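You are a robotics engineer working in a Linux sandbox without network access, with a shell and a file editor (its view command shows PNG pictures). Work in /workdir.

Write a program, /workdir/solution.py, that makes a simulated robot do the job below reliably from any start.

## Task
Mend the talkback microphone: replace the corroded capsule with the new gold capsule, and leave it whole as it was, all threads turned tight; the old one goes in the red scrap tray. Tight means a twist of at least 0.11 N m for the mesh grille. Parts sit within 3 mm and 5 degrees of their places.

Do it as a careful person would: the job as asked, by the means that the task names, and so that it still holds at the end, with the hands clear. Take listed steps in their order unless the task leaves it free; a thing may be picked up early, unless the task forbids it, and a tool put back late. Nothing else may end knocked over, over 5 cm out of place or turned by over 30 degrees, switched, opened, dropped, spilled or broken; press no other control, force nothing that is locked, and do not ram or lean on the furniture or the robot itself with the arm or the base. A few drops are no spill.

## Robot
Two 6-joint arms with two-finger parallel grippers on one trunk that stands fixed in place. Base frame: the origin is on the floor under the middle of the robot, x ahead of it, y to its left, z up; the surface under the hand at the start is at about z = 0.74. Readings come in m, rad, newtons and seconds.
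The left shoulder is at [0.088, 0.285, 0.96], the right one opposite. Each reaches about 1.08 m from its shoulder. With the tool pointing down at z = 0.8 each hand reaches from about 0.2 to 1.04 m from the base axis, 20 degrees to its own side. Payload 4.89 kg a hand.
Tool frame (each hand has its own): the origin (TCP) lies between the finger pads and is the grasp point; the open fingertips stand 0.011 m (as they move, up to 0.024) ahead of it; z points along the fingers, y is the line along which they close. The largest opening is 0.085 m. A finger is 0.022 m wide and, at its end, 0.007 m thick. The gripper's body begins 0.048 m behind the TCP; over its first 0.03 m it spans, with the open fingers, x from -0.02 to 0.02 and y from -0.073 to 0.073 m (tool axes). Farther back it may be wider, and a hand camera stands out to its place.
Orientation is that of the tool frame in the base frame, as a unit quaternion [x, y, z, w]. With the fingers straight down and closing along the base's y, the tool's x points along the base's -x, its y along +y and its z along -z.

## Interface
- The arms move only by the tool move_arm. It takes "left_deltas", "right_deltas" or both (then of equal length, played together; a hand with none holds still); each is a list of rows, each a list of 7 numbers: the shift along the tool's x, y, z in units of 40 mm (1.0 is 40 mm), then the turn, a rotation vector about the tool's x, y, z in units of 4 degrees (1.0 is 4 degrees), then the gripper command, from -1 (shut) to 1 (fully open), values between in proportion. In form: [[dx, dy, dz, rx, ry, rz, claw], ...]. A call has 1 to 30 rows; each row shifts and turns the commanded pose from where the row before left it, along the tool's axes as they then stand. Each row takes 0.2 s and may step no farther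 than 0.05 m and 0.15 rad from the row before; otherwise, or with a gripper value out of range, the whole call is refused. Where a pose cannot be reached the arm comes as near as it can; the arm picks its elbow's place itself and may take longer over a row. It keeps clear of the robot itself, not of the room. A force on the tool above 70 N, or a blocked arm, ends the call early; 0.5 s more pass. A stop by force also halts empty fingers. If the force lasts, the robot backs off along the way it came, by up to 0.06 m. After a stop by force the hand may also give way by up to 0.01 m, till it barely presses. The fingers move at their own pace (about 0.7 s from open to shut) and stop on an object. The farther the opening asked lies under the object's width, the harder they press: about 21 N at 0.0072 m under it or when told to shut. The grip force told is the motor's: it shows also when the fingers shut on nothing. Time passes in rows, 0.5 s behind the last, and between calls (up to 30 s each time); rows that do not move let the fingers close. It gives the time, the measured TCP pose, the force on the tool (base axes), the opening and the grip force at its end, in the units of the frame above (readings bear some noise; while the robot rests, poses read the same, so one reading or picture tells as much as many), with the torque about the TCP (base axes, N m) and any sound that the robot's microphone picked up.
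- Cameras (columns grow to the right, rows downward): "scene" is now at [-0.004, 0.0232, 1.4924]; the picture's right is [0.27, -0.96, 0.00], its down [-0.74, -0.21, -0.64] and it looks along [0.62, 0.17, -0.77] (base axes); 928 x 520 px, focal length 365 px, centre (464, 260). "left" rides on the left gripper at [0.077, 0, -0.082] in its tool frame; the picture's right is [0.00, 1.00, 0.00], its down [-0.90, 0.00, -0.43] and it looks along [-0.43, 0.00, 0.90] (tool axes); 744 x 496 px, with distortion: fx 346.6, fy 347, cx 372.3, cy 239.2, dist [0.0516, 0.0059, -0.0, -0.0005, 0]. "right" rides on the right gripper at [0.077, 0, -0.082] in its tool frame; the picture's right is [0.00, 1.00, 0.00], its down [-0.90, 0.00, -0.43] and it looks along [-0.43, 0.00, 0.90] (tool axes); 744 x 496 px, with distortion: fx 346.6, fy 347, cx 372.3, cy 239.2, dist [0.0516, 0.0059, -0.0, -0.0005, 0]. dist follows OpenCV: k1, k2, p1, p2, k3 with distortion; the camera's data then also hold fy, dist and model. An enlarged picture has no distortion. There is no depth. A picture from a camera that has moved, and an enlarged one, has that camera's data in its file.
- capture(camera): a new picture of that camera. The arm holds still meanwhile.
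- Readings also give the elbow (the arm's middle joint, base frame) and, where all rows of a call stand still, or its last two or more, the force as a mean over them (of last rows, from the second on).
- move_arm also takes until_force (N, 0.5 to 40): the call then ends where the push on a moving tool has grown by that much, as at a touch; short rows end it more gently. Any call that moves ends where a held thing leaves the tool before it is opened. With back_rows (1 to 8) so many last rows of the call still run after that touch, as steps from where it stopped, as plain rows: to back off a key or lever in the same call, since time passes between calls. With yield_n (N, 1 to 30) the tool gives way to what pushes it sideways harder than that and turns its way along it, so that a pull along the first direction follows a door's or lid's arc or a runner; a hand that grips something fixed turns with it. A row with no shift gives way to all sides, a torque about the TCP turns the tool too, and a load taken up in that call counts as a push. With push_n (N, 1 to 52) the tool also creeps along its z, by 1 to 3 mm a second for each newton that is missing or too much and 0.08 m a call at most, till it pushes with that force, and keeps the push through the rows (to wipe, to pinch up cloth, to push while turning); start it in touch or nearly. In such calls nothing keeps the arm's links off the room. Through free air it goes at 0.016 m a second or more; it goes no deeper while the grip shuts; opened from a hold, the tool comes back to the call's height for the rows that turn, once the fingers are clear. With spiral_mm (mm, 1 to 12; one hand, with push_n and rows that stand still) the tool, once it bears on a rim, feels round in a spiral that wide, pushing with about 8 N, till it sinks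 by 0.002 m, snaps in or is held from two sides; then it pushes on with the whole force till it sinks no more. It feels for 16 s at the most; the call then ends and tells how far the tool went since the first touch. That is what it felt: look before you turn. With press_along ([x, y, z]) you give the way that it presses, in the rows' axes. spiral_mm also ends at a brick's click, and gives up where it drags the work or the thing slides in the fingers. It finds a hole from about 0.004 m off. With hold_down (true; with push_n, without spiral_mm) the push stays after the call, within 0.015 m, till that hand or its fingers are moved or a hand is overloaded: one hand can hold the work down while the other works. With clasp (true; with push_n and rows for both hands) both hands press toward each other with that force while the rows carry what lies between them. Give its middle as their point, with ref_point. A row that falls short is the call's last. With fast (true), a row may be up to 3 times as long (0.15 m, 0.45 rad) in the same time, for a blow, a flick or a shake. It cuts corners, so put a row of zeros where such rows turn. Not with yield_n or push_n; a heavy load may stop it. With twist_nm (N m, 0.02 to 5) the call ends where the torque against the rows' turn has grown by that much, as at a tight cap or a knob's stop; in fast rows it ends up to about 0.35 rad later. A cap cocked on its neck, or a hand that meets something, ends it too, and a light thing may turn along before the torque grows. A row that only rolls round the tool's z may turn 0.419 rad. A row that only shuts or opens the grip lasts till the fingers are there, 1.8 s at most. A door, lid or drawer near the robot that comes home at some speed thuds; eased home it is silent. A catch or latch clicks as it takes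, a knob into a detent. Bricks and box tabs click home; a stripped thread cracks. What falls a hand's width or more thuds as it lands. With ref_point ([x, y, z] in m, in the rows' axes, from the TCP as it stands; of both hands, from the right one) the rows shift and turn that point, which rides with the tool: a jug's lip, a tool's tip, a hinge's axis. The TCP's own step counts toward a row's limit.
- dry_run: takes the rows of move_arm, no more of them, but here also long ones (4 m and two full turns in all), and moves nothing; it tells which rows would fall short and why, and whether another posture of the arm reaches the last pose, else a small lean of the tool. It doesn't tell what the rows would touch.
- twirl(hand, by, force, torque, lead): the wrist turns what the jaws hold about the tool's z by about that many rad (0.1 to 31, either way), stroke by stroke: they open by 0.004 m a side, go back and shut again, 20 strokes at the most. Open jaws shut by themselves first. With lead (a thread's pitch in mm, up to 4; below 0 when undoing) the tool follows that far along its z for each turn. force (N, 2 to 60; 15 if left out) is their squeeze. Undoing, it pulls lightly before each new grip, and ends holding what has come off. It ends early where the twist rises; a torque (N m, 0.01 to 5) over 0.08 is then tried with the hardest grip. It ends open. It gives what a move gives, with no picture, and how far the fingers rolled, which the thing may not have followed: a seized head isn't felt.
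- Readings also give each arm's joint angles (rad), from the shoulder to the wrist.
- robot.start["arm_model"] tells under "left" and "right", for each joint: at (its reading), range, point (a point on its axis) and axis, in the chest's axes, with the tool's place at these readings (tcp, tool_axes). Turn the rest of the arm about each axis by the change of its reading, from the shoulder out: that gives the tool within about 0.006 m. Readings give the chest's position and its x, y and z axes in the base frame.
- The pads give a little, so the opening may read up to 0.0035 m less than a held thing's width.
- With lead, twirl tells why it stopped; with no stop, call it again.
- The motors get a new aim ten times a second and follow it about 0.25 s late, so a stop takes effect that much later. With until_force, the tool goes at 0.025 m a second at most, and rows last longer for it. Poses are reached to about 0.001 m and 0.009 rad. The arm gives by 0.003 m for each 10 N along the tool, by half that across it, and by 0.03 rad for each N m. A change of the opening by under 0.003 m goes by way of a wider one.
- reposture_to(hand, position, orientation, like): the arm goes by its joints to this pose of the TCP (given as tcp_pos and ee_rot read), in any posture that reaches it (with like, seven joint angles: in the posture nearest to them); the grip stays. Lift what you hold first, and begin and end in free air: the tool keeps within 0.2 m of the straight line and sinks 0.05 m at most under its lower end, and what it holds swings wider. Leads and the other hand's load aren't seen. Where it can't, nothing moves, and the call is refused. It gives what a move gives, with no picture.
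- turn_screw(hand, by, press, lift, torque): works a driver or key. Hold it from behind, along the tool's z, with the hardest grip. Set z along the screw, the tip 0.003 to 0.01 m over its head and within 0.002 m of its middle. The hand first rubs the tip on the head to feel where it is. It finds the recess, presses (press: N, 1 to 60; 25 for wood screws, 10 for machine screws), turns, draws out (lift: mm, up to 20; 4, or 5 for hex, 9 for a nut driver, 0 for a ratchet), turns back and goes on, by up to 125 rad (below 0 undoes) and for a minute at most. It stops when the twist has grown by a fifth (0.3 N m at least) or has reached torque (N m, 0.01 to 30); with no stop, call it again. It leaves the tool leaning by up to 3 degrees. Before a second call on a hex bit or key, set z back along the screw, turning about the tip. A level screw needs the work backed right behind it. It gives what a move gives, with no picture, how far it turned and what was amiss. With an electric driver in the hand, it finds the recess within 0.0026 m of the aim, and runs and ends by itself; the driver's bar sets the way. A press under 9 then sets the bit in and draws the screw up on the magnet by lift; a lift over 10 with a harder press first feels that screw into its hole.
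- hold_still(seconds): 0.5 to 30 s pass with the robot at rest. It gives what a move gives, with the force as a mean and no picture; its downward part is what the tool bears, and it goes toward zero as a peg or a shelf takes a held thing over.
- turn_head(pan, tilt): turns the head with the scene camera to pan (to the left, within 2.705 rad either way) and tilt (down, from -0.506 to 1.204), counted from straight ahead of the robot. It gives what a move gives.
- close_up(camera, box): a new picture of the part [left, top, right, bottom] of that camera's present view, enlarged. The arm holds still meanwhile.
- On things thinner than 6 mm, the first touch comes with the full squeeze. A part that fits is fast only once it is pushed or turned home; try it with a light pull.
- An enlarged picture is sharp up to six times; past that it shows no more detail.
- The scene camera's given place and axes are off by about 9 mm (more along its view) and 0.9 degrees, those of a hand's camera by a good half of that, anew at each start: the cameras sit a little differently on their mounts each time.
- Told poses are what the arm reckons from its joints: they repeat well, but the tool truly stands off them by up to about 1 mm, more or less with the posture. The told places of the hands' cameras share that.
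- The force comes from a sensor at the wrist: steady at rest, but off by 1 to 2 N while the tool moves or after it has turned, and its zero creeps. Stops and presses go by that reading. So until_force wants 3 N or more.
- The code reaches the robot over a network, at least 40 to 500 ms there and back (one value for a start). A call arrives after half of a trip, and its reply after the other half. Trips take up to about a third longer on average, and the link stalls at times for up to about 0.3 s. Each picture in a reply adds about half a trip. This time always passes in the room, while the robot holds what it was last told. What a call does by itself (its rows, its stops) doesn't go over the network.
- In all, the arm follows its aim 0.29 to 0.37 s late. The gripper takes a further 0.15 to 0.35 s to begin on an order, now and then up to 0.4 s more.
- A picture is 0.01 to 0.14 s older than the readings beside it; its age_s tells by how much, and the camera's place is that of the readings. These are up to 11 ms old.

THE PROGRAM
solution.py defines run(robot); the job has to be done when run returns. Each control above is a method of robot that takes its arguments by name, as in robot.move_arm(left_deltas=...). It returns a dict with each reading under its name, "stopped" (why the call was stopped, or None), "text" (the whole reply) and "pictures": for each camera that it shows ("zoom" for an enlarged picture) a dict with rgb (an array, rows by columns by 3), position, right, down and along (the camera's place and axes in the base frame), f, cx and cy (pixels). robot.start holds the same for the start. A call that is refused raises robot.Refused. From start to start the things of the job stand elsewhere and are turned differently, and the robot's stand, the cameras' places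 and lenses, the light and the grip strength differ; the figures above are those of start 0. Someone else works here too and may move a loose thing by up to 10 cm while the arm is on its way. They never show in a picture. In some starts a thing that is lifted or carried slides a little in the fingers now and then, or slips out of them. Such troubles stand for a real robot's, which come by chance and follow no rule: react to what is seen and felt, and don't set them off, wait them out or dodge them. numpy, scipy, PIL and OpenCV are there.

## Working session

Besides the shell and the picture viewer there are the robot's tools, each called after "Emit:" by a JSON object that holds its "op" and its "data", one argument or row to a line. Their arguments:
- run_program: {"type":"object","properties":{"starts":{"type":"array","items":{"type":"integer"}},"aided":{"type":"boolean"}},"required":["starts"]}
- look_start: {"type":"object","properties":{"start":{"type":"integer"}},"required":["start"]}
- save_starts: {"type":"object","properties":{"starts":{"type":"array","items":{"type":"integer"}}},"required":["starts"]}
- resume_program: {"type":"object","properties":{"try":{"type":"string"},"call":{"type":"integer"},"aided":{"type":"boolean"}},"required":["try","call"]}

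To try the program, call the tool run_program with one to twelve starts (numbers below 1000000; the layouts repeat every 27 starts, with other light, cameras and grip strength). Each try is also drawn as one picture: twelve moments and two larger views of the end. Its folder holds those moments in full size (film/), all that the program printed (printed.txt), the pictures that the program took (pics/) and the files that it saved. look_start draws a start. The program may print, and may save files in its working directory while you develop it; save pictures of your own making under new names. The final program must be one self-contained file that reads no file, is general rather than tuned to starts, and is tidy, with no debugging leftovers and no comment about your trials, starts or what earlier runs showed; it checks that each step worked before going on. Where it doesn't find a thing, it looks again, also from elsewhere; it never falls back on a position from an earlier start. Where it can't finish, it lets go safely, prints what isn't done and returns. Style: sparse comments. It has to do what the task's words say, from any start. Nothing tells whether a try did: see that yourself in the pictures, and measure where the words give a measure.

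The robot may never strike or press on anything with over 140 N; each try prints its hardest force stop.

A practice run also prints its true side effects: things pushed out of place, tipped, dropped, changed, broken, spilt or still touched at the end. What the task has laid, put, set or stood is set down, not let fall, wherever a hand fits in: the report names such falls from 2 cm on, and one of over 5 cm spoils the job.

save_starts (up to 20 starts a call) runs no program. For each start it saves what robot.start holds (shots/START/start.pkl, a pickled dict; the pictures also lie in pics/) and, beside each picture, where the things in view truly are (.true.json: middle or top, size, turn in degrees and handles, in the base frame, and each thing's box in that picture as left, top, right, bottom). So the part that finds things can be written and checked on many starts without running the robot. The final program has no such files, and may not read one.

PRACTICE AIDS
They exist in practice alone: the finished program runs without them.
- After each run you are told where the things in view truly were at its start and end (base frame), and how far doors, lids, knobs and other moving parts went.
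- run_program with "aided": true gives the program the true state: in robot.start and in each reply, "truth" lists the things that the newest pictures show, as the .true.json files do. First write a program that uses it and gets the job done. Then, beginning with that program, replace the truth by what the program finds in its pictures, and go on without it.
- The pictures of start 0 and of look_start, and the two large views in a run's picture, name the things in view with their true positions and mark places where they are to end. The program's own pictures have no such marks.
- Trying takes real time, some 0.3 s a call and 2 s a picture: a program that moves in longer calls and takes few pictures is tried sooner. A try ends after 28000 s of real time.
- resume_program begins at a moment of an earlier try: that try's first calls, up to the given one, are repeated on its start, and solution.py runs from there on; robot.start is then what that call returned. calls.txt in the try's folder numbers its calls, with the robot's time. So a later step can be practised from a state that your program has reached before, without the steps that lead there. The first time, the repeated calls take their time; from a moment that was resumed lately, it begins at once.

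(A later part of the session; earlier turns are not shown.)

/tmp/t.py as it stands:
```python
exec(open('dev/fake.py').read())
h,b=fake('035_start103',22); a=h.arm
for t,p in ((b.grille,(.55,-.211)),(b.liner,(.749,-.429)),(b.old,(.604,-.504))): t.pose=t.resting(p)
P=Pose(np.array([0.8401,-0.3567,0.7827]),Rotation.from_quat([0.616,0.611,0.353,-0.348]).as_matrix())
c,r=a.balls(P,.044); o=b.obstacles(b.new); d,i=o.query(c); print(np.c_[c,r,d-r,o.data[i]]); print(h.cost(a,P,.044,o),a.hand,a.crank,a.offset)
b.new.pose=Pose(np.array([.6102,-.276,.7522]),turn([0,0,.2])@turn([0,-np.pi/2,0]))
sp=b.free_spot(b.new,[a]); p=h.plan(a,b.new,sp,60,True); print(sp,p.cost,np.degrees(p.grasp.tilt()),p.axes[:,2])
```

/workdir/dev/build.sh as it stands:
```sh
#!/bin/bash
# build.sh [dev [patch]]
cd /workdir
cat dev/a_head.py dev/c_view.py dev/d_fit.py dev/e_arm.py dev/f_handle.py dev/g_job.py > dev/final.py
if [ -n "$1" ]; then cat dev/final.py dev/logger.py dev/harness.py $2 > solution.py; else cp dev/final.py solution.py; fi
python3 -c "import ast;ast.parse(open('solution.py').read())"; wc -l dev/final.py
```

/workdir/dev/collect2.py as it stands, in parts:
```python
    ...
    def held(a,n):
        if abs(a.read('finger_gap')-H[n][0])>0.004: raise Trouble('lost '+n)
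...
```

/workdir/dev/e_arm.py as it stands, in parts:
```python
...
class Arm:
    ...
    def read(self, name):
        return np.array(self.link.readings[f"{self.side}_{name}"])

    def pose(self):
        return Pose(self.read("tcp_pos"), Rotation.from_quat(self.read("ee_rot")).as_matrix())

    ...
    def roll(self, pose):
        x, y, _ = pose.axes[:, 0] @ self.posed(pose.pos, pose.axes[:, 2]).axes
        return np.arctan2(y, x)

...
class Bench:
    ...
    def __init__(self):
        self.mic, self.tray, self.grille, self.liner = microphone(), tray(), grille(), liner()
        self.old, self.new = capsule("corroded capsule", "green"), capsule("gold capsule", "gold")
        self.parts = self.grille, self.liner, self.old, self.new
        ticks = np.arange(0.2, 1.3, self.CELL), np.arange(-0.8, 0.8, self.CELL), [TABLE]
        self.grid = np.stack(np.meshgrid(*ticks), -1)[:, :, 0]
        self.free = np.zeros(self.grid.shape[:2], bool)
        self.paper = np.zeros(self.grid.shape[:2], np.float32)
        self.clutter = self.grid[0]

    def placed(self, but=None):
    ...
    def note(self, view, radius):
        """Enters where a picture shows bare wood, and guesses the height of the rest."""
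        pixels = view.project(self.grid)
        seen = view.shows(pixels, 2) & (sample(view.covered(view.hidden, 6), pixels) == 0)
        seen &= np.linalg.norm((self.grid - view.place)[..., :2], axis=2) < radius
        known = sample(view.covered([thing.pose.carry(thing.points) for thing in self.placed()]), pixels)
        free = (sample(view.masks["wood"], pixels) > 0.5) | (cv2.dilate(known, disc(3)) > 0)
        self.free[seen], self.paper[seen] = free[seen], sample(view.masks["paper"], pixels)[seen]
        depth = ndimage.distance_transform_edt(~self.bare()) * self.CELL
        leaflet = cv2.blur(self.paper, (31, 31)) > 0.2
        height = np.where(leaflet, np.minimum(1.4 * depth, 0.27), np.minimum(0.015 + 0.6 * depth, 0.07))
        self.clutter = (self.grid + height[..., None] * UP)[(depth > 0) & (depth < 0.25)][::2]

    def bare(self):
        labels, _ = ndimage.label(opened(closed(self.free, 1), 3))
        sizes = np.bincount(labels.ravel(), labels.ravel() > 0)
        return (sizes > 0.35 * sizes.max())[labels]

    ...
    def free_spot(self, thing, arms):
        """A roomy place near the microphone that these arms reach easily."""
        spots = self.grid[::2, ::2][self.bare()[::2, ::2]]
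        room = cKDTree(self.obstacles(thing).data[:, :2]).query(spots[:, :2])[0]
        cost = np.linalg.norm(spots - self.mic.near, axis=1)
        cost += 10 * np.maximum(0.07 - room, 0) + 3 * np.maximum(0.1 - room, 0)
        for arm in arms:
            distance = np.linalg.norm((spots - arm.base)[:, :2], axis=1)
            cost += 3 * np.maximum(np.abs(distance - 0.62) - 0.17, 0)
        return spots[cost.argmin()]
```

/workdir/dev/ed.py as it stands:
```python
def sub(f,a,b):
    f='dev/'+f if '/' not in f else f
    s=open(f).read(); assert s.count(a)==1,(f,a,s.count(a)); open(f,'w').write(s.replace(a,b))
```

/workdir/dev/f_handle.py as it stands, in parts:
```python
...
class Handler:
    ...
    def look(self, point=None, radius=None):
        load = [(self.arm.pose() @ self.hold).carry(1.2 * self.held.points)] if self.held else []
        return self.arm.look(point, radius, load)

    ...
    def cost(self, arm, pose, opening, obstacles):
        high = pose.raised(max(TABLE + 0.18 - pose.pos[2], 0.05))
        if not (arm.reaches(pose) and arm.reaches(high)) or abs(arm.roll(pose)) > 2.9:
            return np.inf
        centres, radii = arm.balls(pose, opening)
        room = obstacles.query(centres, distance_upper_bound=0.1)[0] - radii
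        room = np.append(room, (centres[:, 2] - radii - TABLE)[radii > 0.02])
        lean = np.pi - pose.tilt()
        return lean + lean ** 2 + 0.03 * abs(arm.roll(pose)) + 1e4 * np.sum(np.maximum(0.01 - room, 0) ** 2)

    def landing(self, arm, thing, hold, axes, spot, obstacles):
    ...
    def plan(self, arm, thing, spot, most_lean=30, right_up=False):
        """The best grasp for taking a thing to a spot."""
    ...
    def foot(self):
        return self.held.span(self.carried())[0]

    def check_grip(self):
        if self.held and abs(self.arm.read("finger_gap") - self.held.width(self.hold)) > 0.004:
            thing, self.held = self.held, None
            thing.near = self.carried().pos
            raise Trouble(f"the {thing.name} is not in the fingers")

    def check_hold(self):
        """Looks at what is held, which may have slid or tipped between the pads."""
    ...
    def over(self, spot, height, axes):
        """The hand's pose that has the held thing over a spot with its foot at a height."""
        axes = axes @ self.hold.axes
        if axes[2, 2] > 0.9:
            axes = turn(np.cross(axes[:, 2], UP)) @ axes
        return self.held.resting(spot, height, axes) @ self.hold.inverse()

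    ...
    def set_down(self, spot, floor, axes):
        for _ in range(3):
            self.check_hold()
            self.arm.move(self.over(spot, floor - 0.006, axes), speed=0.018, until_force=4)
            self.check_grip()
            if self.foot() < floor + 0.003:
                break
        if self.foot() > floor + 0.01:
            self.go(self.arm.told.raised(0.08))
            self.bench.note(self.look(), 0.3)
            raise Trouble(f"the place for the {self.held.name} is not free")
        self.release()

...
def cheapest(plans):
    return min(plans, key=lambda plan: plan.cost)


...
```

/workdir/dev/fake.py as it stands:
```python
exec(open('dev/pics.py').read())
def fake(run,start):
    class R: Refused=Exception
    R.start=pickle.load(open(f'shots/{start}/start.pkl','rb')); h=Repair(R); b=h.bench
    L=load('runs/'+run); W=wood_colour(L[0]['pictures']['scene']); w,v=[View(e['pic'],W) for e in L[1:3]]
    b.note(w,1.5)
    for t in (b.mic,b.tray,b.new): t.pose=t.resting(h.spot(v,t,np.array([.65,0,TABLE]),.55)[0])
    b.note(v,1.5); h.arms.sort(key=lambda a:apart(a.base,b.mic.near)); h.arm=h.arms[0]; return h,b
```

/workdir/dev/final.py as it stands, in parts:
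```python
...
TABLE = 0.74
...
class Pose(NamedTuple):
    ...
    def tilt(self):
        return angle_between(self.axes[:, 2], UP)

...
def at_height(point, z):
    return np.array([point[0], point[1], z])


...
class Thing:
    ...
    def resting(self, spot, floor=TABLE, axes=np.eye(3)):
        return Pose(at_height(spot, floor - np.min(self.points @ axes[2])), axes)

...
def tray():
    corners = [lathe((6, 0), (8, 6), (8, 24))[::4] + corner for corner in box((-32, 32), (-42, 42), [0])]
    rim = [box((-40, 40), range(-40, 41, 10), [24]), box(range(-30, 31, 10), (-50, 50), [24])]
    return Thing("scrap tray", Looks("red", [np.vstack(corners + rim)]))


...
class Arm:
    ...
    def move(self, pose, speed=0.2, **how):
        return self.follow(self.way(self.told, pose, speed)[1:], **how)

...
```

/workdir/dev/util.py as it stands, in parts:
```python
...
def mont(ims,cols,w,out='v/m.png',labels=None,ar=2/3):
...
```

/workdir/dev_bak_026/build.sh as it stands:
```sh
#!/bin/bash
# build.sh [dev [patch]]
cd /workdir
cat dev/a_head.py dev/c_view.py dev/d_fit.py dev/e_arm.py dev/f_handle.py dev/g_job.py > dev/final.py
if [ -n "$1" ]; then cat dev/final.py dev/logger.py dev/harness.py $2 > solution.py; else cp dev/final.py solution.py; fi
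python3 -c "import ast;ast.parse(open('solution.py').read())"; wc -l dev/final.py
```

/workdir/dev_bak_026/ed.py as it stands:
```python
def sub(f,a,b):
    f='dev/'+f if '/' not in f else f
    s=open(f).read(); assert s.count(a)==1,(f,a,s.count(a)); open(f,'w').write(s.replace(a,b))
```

View /workdir/runs/037_start103/touch.png

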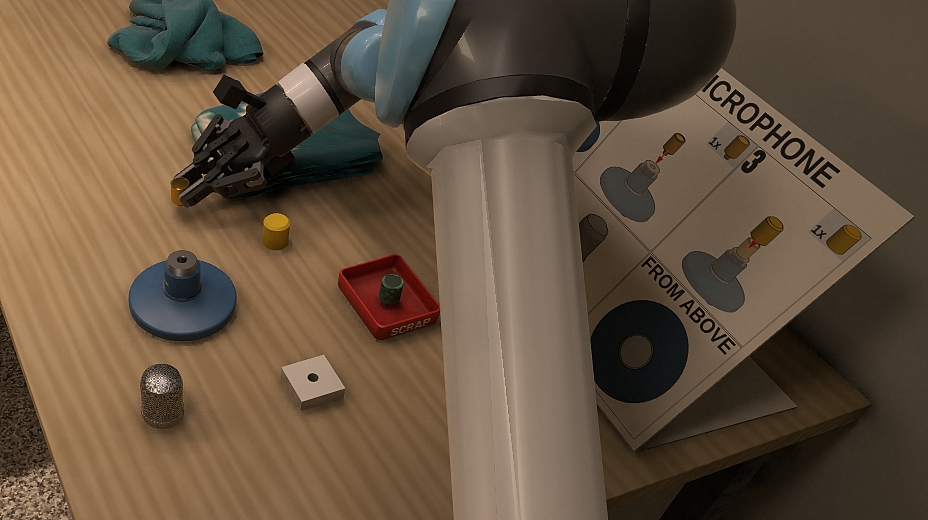

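```bash
cd /workdir && python3 - <<'E'
import sys; sys.path.insert(0,'dev')
from ed import sub
sub('e_arm.py','''        height = np.where(leaflet, np.minimum(1.4 * depth, 0.27), np.minimum(0.015 + 0.6 * depth, 0.07))
''','''        height = np.clip(1.2 * ndimage.maximum_filter(depth, 25) - 0.015, 0.018, 0.06)
        height = np.maximum(height, leaflet * np.minimum(1.4 * depth, 0.27))
''')
sub('e_arm.py','''        self.clutter = self.grid[0]
''','''        self.clutter, self.blocked_spots = self.grid[0], []
''')
sub('e_arm.py','''        for arm in arms:
            distance''','''        for blocked in self.blocked_spots:
            cost += np.linalg.norm(spots - blocked, axis=1) < 0.1
        for arm in arms:
            distance''')
sub('f_handle.py','''            self.bench.note(self.look(), 0.3)
            raise''','''            self.bench.note(self.look(), 0.3)
            self.bench.blocked_spots.append(spot)
            raise''')
sub('f_handle.py','''        room = np.append(room, (centres[:, 2] - radii - TABLE)[radii > 0.02])
        lean = np.pi - pose.tilt()
        return lean + lean ** 2 + 0.03 * abs(arm.roll(pose)) + 1e4 * np.sum(np.maximum(0.01 - room, 0) ** 2)
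''','''        bulky = radii > 0.02
        cramped = 300 * np.sum(np.maximum(0.05 - room[bulky], 0) ** 2)
        room = np.append(room, (centres[:, 2] - radii - TABLE)[bulky])
        cramped += 1e4 * np.sum(np.maximum(0.01 - room, 0) ** 2)
        lean = np.pi - pose.tilt()
        return lean + lean ** 2 + 0.03 * abs(arm.roll(pose)) + cramped
''')
E
bash dev/build.sh; python3 /tmp/t.py | tail -12
cat > dev/t_map.py <<'E'
exec(open('dev/fake.py').read())
ims=[];lab=[]
for r in sorted(sum((glob.glob(a) for a in sys.argv[1:]),[])):
    n=int(r.split('start')[1]); h,b=fake(r[5:],n%27)
    im=np.zeros(b.free.shape+(3,),np.uint8); im[b.bare()]=(200,170,120)
    ij=lambda p:(np.round((p[...,1]+.8)/.005).astype(int),np.round((p[...,0]-.2)/.005).astype(int))
    z=np.zeros(b.free.shape,np.float32); z[ij(b.clutter)]=b.clutter[:,2]-TABLE; z=cv2.dilate(z,np.ones((1,2)))
    im[z>0]=cv2.applyColorMap(np.uint8(255*np.sqrt(z/.28)),cv2.COLORMAP_JET)[...,::-1][z>0]
    for p,c in zip((b.mic.near,b.tray.near,b.new.near,b.free_spot(b.grille,[h.arm])),((0,0,0),(255,0,0),(255,255,0),(255,255,255))): cv2.circle(im,tuple(int(v) for v in ij(p)[::-1]),4,c,-1)
    p=cheapest(h.plan(a,b.new,at_height(b.mic.near,TABLE+.12),30) for a in h.arms); b.old.pose=b.old.resting(b.mic.near,b.old.seat)
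    q=cheapest(h.plan(a,b.old,at_height(b.tray.near,TABLE+.004),30) for a in h.arms)
    print(n,[(round(x.cost,2),h.arms.index(x.arm),round(180-np.degrees(x.grasp.tilt()))) for x in (p,q)])
    ims.append(np.ascontiguousarray(im.transpose(1,0,2)[::-1,::-1])); lab.append(n)
mont(ims,5,340,labels=lab)
E
python3 dev/t_map.py 'runs/035*' 'runs/021*' 'runs/022*'
```

```text
1381 dev/final.py
 [ 0.808  -0.3633  0.7867  0.013   0.0181  0.82   -0.365   0.758 ]
 [ 0.7978 -0.3821  0.7978  0.018   0.0307  0.82   -0.365   0.758 ]
 [ 0.7895 -0.4079  0.813   0.025   0.0258  0.7629 -0.421   0.7718]
 [ 0.8392 -0.4342  0.8284  0.04   -0.0058  0.855  -0.445   0.8   ]
 [ 0.8387 -0.4773  0.8538  0.045   0.0094  0.84   -0.485   0.8   ]
 [ 0.8383 -0.5204  0.8792  0.05    0.0296  0.845  -0.525   0.8   ]
 [ 0.8377 -0.5721  0.9097  0.06    0.0367  0.92   -0.57    0.859 ]
 [ 0.8394 -0.3979  0.8999  0.03    0.0785  0.86   -0.435   0.8   ]
 [ 0.7564 -0.535   0.9552  0.065   0.1113  0.84   -0.535   0.8   ]
 [ 0.7098 -0.6607  0.9552  0.065   0.0762  0.7    -0.775   0.8728]]
7.733957907631028 0.24198224 0.09995845523083617 0.13403501264727838
[ 0.82 -0.21  0.74] 5.558288999593824 150.0 [-0.3859  0.7753 -0.5   ]
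10 [(np.float64(0.0), 0, 0), (np.float64(1.69), 0, 20)]
12 [(np.float64(0.04), 0, 0), (np.float64(0.93), 0, 0)]
13 [(np.float64(0.01), 0, 0), (np.float64(1.29), 0, 10)]
14 [(np.float64(0.0), 0, 0), (np.float64(1.28), 0, 10)]
15 [(np.float64(0.0), 0, 0), (np.float64(0.94), 0, 0)]
17 [(np.float64(0.0), 0, 0), (np.float64(0.93), 0, 0)]
2 [(np.float64(1.7), 0, 30), (np.float64(2.19), 0, 30)]
22 [(np.float64(0.0), 0, 0), (np.float64(0.94), 0, 0)]
25 [(np.float64(0.0), 0, 0), (np.float64(1.29), 0, 10)]
3 [(np.float64(0.0), 0, 0), (np.float64(1.29), 0, 10)]
5 [(np.float64(0.0), 0, 0), (np.float64(1.29), 0, 10)]
9 [(np.float64(0.43), 0, 10), (np.float64(0.94), 0, 0)]
16 [(np.float64(0.02), 0, 0), (np.float64(0.94), 0, 0)]
18 [(np.float64(0.41), 0, 10), (np.float64(1.7), 0, 20)]
19 [(np.float64(0.0), 0, 0), (np.float64(0.94), 0, 0)]
20 [(np.float64(0.0), 0, 0), (np.float64(1.29), 0, 10)]
21 [(np.float64(0.0), 0, 0), (np.float64(1.29), 0, 10)]
23 [(np.float64(0.0), 0, 0), (np.float64(1.29), 0, 10)]
6 [(np.float64(0.0), 0, 0), (np.float64(0.94), 0, 0)]
7 [(np.float64(0.0), 0, 0), (np.float64(0.94), 0, 0)]
8 [(np.float64(0.0), 0, 0), (np.float64(0.93), 0, 0)]
102 [(np.float64(0.41), 0, 10), (np.float64(1.69), 0, 20)]
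103 [(np.float64(0.0), 0, 0), (np.float64(0.94), 0, 0)]
108 [(np.float64(0.0), 0, 0), (np.float64(0.94), 0, 0)]
5021 [(np.float64(0.0), 0, 0), (np.float64(0.93), 0, 0)]
5045 [(np.float64(0.0), 0, 0), (np.float64(1.29), 0, 10)]
5050 [(np.float64(1.61), 0, 30), (np.float64(1.29), 0, 10)]
5067 [(np.float64(0.0), 0, 0), (np.float64(1.29), 0, 10)]
5071 [(np.float64(0.0), 0, 0), (np.float64(0.94), 0, 0)]
5141 [(np.float64(0.0), 0, 0), (np.float64(0.94), 0, 0)]
5152 [(np.float64(0.0), 0, 0), (np.float64(0.94), 0, 0)]
```

View /workdir/v/m.png

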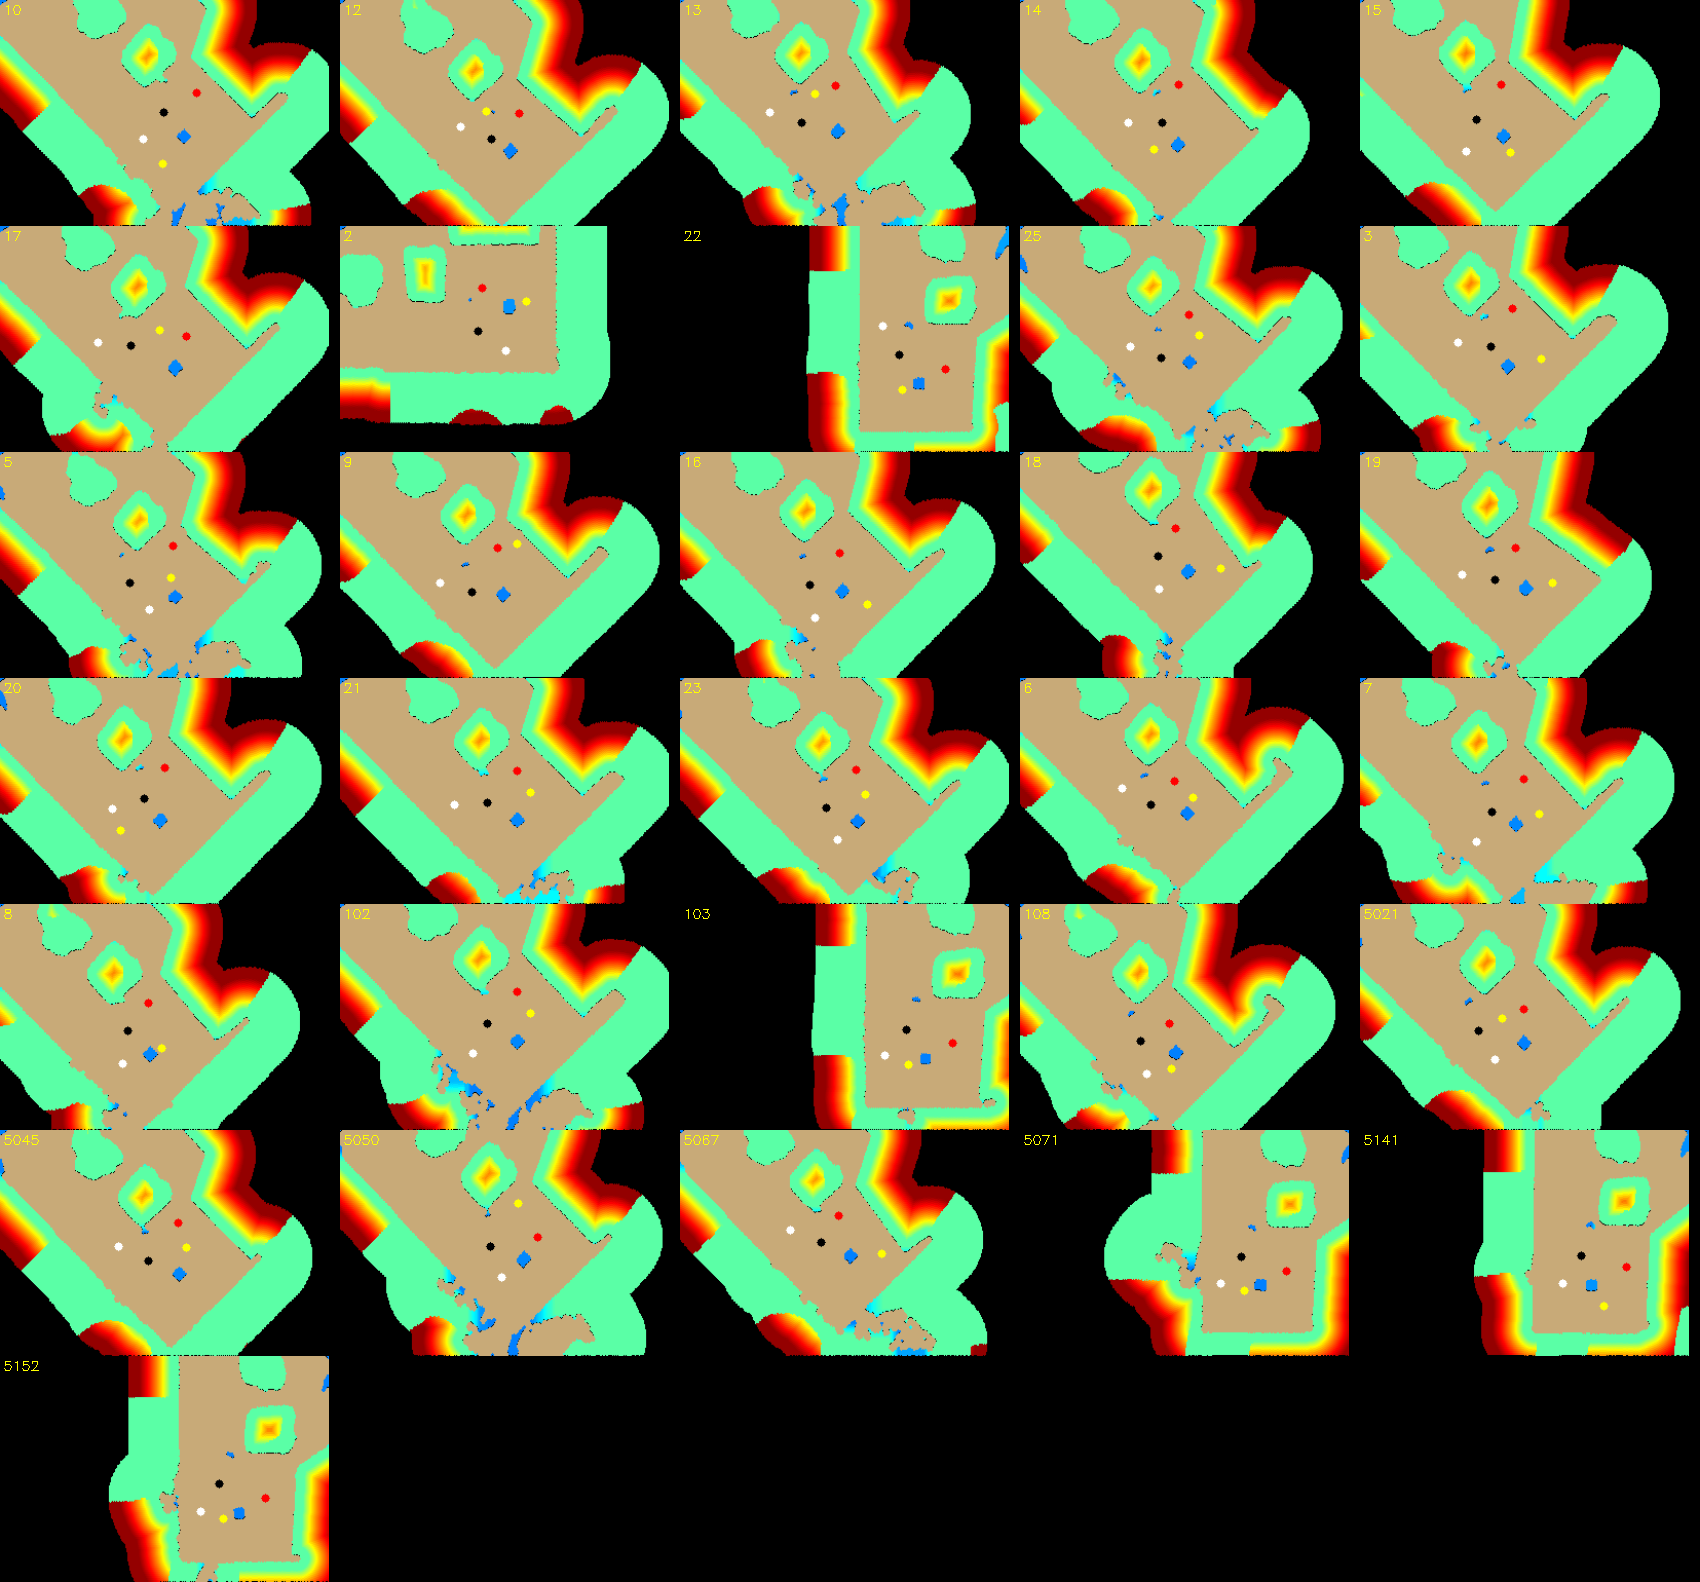

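```bash
cd /workdir && grep -h "plan .,[a-z]*,gold" runs/035_start5050/trace.txt runs/021_start2/trace.txt | cut -c1-170; echo; grep "set_down move_arm.*until_force" runs/0{18,2,3}*/trace.txt | grep -v touch | cut -c1-200 | head; grep -h "set_down move_arm.*until_force" runs/0{18,2,3}*/trace.txt | wc -l
```

```text
       > plan [,left,gold capsule,[0.7141 0.0602 0.86  ],30] -> Plan(1.60,left,P([ 0.9089 -0.0717  0.7809],150.0),roll 0.0,[0.7141 0.0602 0.86  ])  cpu0.1
       > plan [,right,gold capsule,[0.7141 0.0602 0.86  ],30] -> Plan(2.41,right,P([ 0.9125 -0.0744  0.7787],170.0),roll -0.0,[0.7141 0.0602 0.86  ])  cpu0.2
       > plan [,left,gold capsule,[0.7802 0.1222 0.86  ],30] -> Plan(1.60,left,P([ 0.9092 -0.1058  0.7804],150.0),roll -0.0,[0.7802 0.1222 0.86  ])  cpu0.1
       > plan [,right,gold capsule,[0.7802 0.1222 0.86  ],30] -> Plan(2.41,right,P([ 0.9126 -0.1087  0.7782],170.0),roll -0.0,[0.7802 0.1222 0.86  ])  cpu0.1

runs/022_start19/trace.txt:150 offer/fetch/park/set_down move_arm 320.9 left [0.8, 0.2649, 0.7714] q6 0.667 F [-0.3, 0.2, 1.3] Tz 0.05 gap 0.0239 38.0 {'until_force': 4} 
runs/023_start18/trace.txt:425 free_hand/put_aside/set_down move_arm 949.5 left [0.5738, -0.0075, 0.7761] q6 1.325 F [0.6, 0.6, 1.5] Tz -0.05 gap 0.0369 40.7 {'until_force': 4} 
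runs/024_start0/trace.txt:269 fit_grille/offer/fetch/park/set_down move_arm 616.2 left [0.4955, 0.1577, 0.7734] q6 -0.12 F [1.1, -0.4, 0.4] Tz 0.03 gap 0.044 21.1 {'until_force': 4} 
runs/024_start3/trace.txt:172 fit_grille/offer/fetch/park/set_down move_arm 401.7 left [0.6531, 0.3093, 0.7673] q6 -0.134 F [-0.6, -0.2, -0.7] Tz 0.0 gap 0.044 43.2 {'until_force': 4} 
runs/024_start3/trace.txt:203 fit_grille/offer/fetch/park/set_down move_arm 492.6 left [0.6545, 0.309, 0.769] q6 -0.131 F [0.0, -0.2, -0.1] Tz -0.02 gap 0.0436 43.9 {'until_force': 4} 
runs/024_start3/trace.txt:238 fit_grille/offer/fetch/park/set_down move_arm 590.7 left [0.6846, 0.3187, 0.7707] q6 -0.14 F [0.0, 0.6, 0.0] Tz 0.06 gap 0.0429 43.3 {'until_force': 4} 
runs/024_start3/trace.txt:445 fit_grille/offer/fetch/park/set_down move_arm 1185.0 left [0.6856, 0.3188, 0.7673] q6 -0.127 F [-0.6, 0.2, -0.4] Tz 0.05 gap 0.0429 43.7 {'until_force': 4} 
650
```

```bash
cd /workdir && python3 - <<'E'
import sys; sys.path.insert(0,'dev')
from ed import sub
sub('f_handle.py','''        for _ in range(3):
            self.check_hold()
            self.arm.move(self.over(spot, floor - 0.006, axes), speed=0.018, until_force=4)
            self.check_grip()
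            if self.foot() < floor + 0.003:
                break
        if self.foot() > floor + 0.01:
''','''        for beyond in (0.006, 0.012, 0.018):
            self.check_hold()
            touches = not self.arm.move(self.over(spot, floor - beyond, axes), speed=0.018, until_force=4)
            self.check_grip()
            if touches and self.foot() < floor + 0.003:
                break
        if not touches or self.foot() > floor + 0.01:
''')
sub('f_handle.py','f"the place for the {self.held.name} is not free"','f"the {self.held.name} cannot be set down there"')
E
bash dev/build.sh dev; rm -rf shots/50[0-9][0-9]/pics/*.png shots/51*/pics/*.png
```

```text
1381 dev/final.py
```

Emit:
{"op": "run_program", "data": {
  "starts": [112,113,114,115,116,117,118,119,120,121,122,123],
  "aided": true
}}

```text
start 112: the program ran to its end; ended at 458 s after 179 calls; force stops 0; side effects: none; picture: runs/038_start112/film.png
truly, at the start (base frame, m): talkback microphone middle [0.673, 0.173, 0.774], turned -138.0 degrees; gold capsule middle [0.58, -0.097, 0.757], turned -107.0 degrees; mesh grille middle [0.673, 0.173, 0.828], turned -138.0 degrees; red scrap tray top [0.797, 0.042, 0.744], turned -132.0 degrees; capsule holder middle [0.562, 0.11, 0.748], turned -135.0 degrees; microphone leaflet middle [0.867, -0.147, 0.873], turned -137.0 degrees; red scrap tray middle [0.797, 0.042, 0.752], turned -132.0 degrees
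truly, at the end (base frame, m): talkback microphone middle [0.672, 0.173, 0.774], turned -138.0 degrees; gold capsule middle [0.672, 0.173, 0.817], turned -78.0 degrees; mesh grille middle [0.672, 0.173, 0.828], turned -129.0 degrees; corroded capsule middle [0.8, 0.042, 0.761], turned -137.0 degrees; red scrap tray top [0.797, 0.042, 0.744], turned -132.0 degrees
The microphone is mended.

start 113: the program ran to its end; ended at 436 s after 187 calls; force stops 0; side effects: none; picture: runs/038_start113/film.png
truly, at the start (base frame, m): talkback microphone middle [0.697, 0.161, 0.774], turned -160.0 degrees; gold capsule middle [0.709, -0.047, 0.757], turned 97.0 degrees; mesh grille middle [0.697, 0.161, 0.828], turned -160.0 degrees; red scrap tray top [0.871, -0.06, 0.744], turned -146.0 degrees; microphone leaflet middle [0.881, -0.316, 0.873], turned -132.0 degrees; capsule holder middle [0.598, -0.067, 0.748], turned -135.0 degrees; red scrap tray middle [0.871, -0.06, 0.752], turned -146.0 degrees
truly, at the end (base frame, m): talkback microphone middle [0.697, 0.161, 0.774], turned -160.0 degrees; gold capsule middle [0.697, 0.161, 0.817], turned 113.0 degrees; mesh grille middle [0.697, 0.161, 0.828], turned -171.0 degrees; corroded capsule middle [0.872, -0.059, 0.761], turned -160.0 degrees; red scrap tray top [0.871, -0.06, 0.744], turned -146.0 degrees
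The microphone is mended.

start 114: the program ran to its end; ended at 485 s after 184 calls; force stops 0; side effects: none; picture: runs/038_start114/film.png
truly, at the start (base frame, m): talkback microphone middle [0.702, 0.149, 0.774], turned -140.0 degrees; gold capsule middle [0.729, -0.063, 0.757], turned 162.0 degrees; mesh grille middle [0.702, 0.149, 0.828], turned -140.0 degrees; red scrap tray top [0.805, 0.027, 0.744], turned 70.0 degrees; capsule holder middle [0.633, -0.032, 0.748], turned -135.0 degrees; microphone leaflet middle [0.891, -0.235, 0.873], turned -138.0 degrees; red scrap tray middle [0.805, 0.027, 0.752], turned 70.0 degrees
truly, at the end (base frame, m): talkback microphone middle [0.701, 0.149, 0.774], turned -140.0 degrees; gold capsule middle [0.701, 0.149, 0.817], turned 178.0 degrees; mesh grille middle [0.701, 0.149, 0.828], turned -131.0 degrees; corroded capsule middle [0.806, 0.028, 0.761], turned -125.0 degrees; red scrap tray top [0.805, 0.027, 0.744], turned 70.0 degrees
The microphone is mended.

start 115: the program ran to its end; ended at 530 s after 214 calls; force stops 0; side effects: none; picture: runs/038_start115/film.png
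truly, at the start (base frame, m): talkback microphone middle [0.646, 0.158, 0.774], turned -119.0 degrees; gold capsule middle [0.623, -0.074, 0.757], turned -5.0 degrees; mesh grille middle [0.646, 0.158, 0.828], turned -119.0 degrees; red scrap tray top [0.786, 0.001, 0.744], turned -132.0 degrees; microphone leaflet middle [0.855, -0.215, 0.873], turned -137.0 degrees; capsule holder middle [0.562, 0.039, 0.748], turned -135.0 degrees; red scrap tray middle [0.786, 0.001, 0.752], turned -132.0 degrees; folded teal t-shirt middle [0.944, 0.204, 0.771], turned -134.0 degrees
truly, at the end (base frame, m): talkback microphone middle [0.646, 0.158, 0.774], turned -119.0 degrees; gold capsule middle [0.646, 0.158, 0.817], turned 130.0 degrees; mesh grille middle [0.646, 0.158, 0.828], turned -126.0 degrees; corroded capsule middle [0.786, 0.0, 0.761], turned -119.0 degrees; red scrap tray top [0.786, 0.001, 0.744], turned -132.0 degrees
Setback: the gold capsule is no longer where it was.
The microphone is mended.

start 116: the program ran to its end; ended at 565 s after 215 calls; force stops 0; side effects: none; picture: runs/038_start116/film.png
truly, at the start (base frame, m): talkback microphone middle [0.699, 0.155, 0.774], turned -135.0 degrees; gold capsule middle [0.604, -0.013, 0.757], turned -106.0 degrees; mesh grille middle [0.699, 0.155, 0.828], turned -135.0 degrees; red scrap tray top [0.824, 0.052, 0.744], turned -157.0 degrees; capsule holder middle [0.562, 0.039, 0.748], turned -135.0 degrees; microphone leaflet middle [0.863, -0.217, 0.873], turned -140.0 degrees
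truly, at the end (base frame, m): talkback microphone middle [0.698, 0.155, 0.774], turned -136.0 degrees; gold capsule middle [0.698, 0.155, 0.817], turned 129.0 degrees; mesh grille middle [0.698, 0.155, 0.828], turned -128.0 degrees; corroded capsule middle [0.824, 0.052, 0.761], turned -135.0 degrees; red scrap tray top [0.824, 0.052, 0.744], turned -157.0 degrees
Setback: the gold capsule is no longer where it was.
The microphone is mended.

start 117: the program ran to its end; ended at 475 s after 186 calls; force stops 0; side effects: none; picture: runs/038_start117/film.png
truly, at the start (base frame, m): talkback microphone middle [0.633, 0.158, 0.774], turned -117.0 degrees; gold capsule middle [0.865, -0.063, 0.757], turned -149.0 degrees; mesh grille middle [0.633, 0.158, 0.828], turned -117.0 degrees; red scrap tray top [0.837, 0.034, 0.744], turned -124.0 degrees; capsule holder middle [0.598, 0.004, 0.748], turned -135.0 degrees; microphone leaflet middle [0.902, -0.229, 0.873], turned -134.0 degrees; red scrap tray middle [0.837, 0.034, 0.752], turned -124.0 degrees
truly, at the end (base frame, m): talkback microphone middle [0.633, 0.158, 0.774], turned -117.0 degrees; gold capsule middle [0.633, 0.158, 0.817], turned -109.0 degrees; mesh grille middle [0.633, 0.158, 0.828], turned -125.0 degrees; corroded capsule middle [0.838, 0.036, 0.761], turned -102.0 degrees; red scrap tray top [0.837, 0.034, 0.744], turned -124.0 degrees
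The microphone is mended.

start 118: the program ran to its end; ended at 449 s after 188 calls; force stops 0; side effects: none; picture: runs/038_start118/film.png
truly, at the start (base frame, m): talkback microphone middle [0.774, -0.003, 0.774], turned -122.0 degrees; gold capsule middle [0.516, 0.0, 0.757], turned 81.0 degrees; mesh grille middle [0.774, -0.003, 0.828], turned -122.0 degrees; red scrap tray top [0.857, -0.164, 0.744], turned -111.0 degrees; capsule holder middle [0.633, -0.103, 0.748], turned -135.0 degrees; microphone leaflet middle [0.951, -0.351, 0.873], turned -135.0 degrees; red scrap tray middle [0.857, -0.164, 0.752], turned -111.0 degrees
truly, at the end (base frame, m): talkback microphone middle [0.774, -0.003, 0.774], turned -122.0 degrees; gold capsule middle [0.774, -0.003, 0.817], turned 67.0 degrees; mesh grille middle [0.774, -0.003, 0.828], turned -136.0 degrees; corroded capsule middle [0.856, -0.163, 0.761], turned -123.0 degrees; red scrap tray top [0.857, -0.164, 0.744], turned -111.0 degrees
The microphone is mended.

start 119: the program ran to its end; ended at 546 s after 249 calls; force stops 0; side effects: none; picture: runs/038_start119/film.png
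truly, at the start (base frame, m): talkback microphone middle [0.692, -0.279, 0.774], turned -169.0 degrees; gold capsule middle [0.435, -0.387, 0.757], turned -109.0 degrees; mesh grille middle [0.692, -0.279, 0.828], turned -169.0 degrees; red scrap tray top [0.621, -0.49, 0.744], turned -162.0 degrees; microphone leaflet middle [0.565, -0.689, 0.873], turned 178.0 degrees; red scrap tray middle [0.621, -0.49, 0.752], turned -162.0 degrees; capsule holder middle [0.525, -0.32, 0.748], turned -180.0 degrees; folded teal t-shirt middle [0.912, -0.473, 0.771], turned -179.0 degrees; folded teal t-shirt middle [0.915, -0.471, 0.75], turned 179.0 degrees
truly, at the end (base frame, m): talkback microphone middle [0.692, -0.279, 0.774], turned -169.0 degrees; mesh grille middle [0.692, -0.279, 0.828], turned -179.0 degrees; corroded capsule middle [0.621, -0.492, 0.761], turned 176.0 degrees; red scrap tray top [0.621, -0.49, 0.744], turned -162.0 degrees; capsule holder middle [0.525, -0.32, 0.748], turned -180.0 degrees; microphone leaflet middle [0.565, -0.689, 0.873], turned 178.0 degrees; red scrap tray middle [0.621, -0.49, 0.752], turned -162.0 degrees
The microphone is mended.

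start 120: the program ran to its end; ended at 482 s after 185 calls; force stops 0; side effects: none; picture: runs/038_start120/film.png
truly, at the start (base frame, m): talkback microphone middle [0.642, 0.057, 0.774], turned -139.0 degrees; gold capsule middle [0.761, 0.088, 0.757], turned -18.0 degrees; mesh grille middle [0.642, 0.057, 0.828], turned -139.0 degrees; red scrap tray top [0.752, -0.072, 0.744], turned -111.0 degrees; microphone leaflet middle [0.852, -0.28, 0.873], turned -131.0 degrees; capsule holder middle [0.562, -0.032, 0.748], turned -135.0 degrees; red scrap tray middle [0.752, -0.072, 0.752], turned -111.0 degrees; folded teal t-shirt middle [0.944, 0.134, 0.771], turned -134.0 degrees; folded teal t-shirt middle [0.945, 0.137, 0.75], turned -136.0 degrees
truly, at the end (base frame, m): talkback microphone middle [0.642, 0.057, 0.774], turned -139.0 degrees; gold capsule middle [0.642, 0.057, 0.817], turned 102.0 degrees; mesh grille middle [0.642, 0.057, 0.828], turned -132.0 degrees; corroded capsule middle [0.754, -0.072, 0.761], turned -168.0 degrees; red scrap tray top [0.752, -0.072, 0.744], turned -111.0 degrees
The microphone is mended.

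start 121: the program ran to its end; ended at 520 s after 187 calls; force stops 0; side effects: none; picture: runs/038_start121/film.png
truly, at the start (base frame, m): talkback microphone middle [0.742, 0.185, 0.774], turned -132.0 degrees; gold capsule middle [0.873, 0.114, 0.757], turned 174.0 degrees; mesh grille middle [0.742, 0.185, 0.828], turned -132.0 degrees; red scrap tray top [0.905, 0.012, 0.744], turned 45.0 degrees; capsule holder middle [0.668, 0.004, 0.748], turned -135.0 degrees
truly, at the end (base frame, m): talkback microphone middle [0.742, 0.185, 0.774], turned -132.0 degrees; mesh grille middle [0.742, 0.185, 0.828], turned -125.0 degrees; corroded capsule middle [0.907, 0.013, 0.761], turned -132.0 degrees; red scrap tray top [0.905, 0.012, 0.744], turned 45.0 degrees
The microphone is mended.

start 122: the program ran to its end; ended at 452 s after 187 calls; force stops 0; side effects: none; picture: runs/038_start122/film.png
truly, at the start (base frame, m): talkback microphone middle [0.69, 0.121, 0.774], turned -150.0 degrees; gold capsule middle [0.555, 0.159, 0.757], turned 102.0 degrees; mesh grille middle [0.69, 0.121, 0.828], turned -150.0 degrees; red scrap tray top [0.853, 0.043, 0.744], turned -117.0 degrees; microphone leaflet middle [0.857, -0.229, 0.873], turned -136.0 degrees; capsule holder middle [0.562, 0.039, 0.748], turned -135.0 degrees; red scrap tray middle [0.853, 0.043, 0.752], turned -117.0 degrees
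truly, at the end (base frame, m): talkback microphone middle [0.69, 0.121, 0.774], turned -150.0 degrees; gold capsule middle [0.69, 0.121, 0.817], turned 102.0 degrees; mesh grille middle [0.69, 0.121, 0.828], turned -140.0 degrees; corroded capsule middle [0.854, 0.043, 0.761], turned -132.0 degrees; red scrap tray top [0.853, 0.043, 0.744], turned -117.0 degrees
The microphone is mended.

start 123: the program ran to its end; ended at 435 s after 182 calls; force stops 0; side effects: none; picture: runs/038_start123/film.png
truly, at the start (base frame, m): talkback microphone middle [0.702, 0.21, 0.774], turned -164.0 degrees; gold capsule middle [0.535, 0.042, 0.757], turned -41.0 degrees; mesh grille middle [0.702, 0.21, 0.828], turned -164.0 degrees; red scrap tray top [0.856, 0.087, 0.744], turned -144.0 degrees; capsule holder middle [0.598, 0.074, 0.748], turned -135.0 degrees; microphone leaflet middle [0.898, -0.17, 0.873], turned -130.0 degrees
truly, at the end (base frame, m): talkback microphone middle [0.701, 0.21, 0.774], turned -164.0 degrees; gold capsule middle [0.701, 0.21, 0.817], turned -26.0 degrees; mesh grille middle [0.701, 0.21, 0.828], turned -156.0 degrees; corroded capsule middle [0.855, 0.085, 0.761], turned -164.0 degrees; red scrap tray top [0.856, 0.087, 0.744], turned -144.0 degrees
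The microphone is mended.
```

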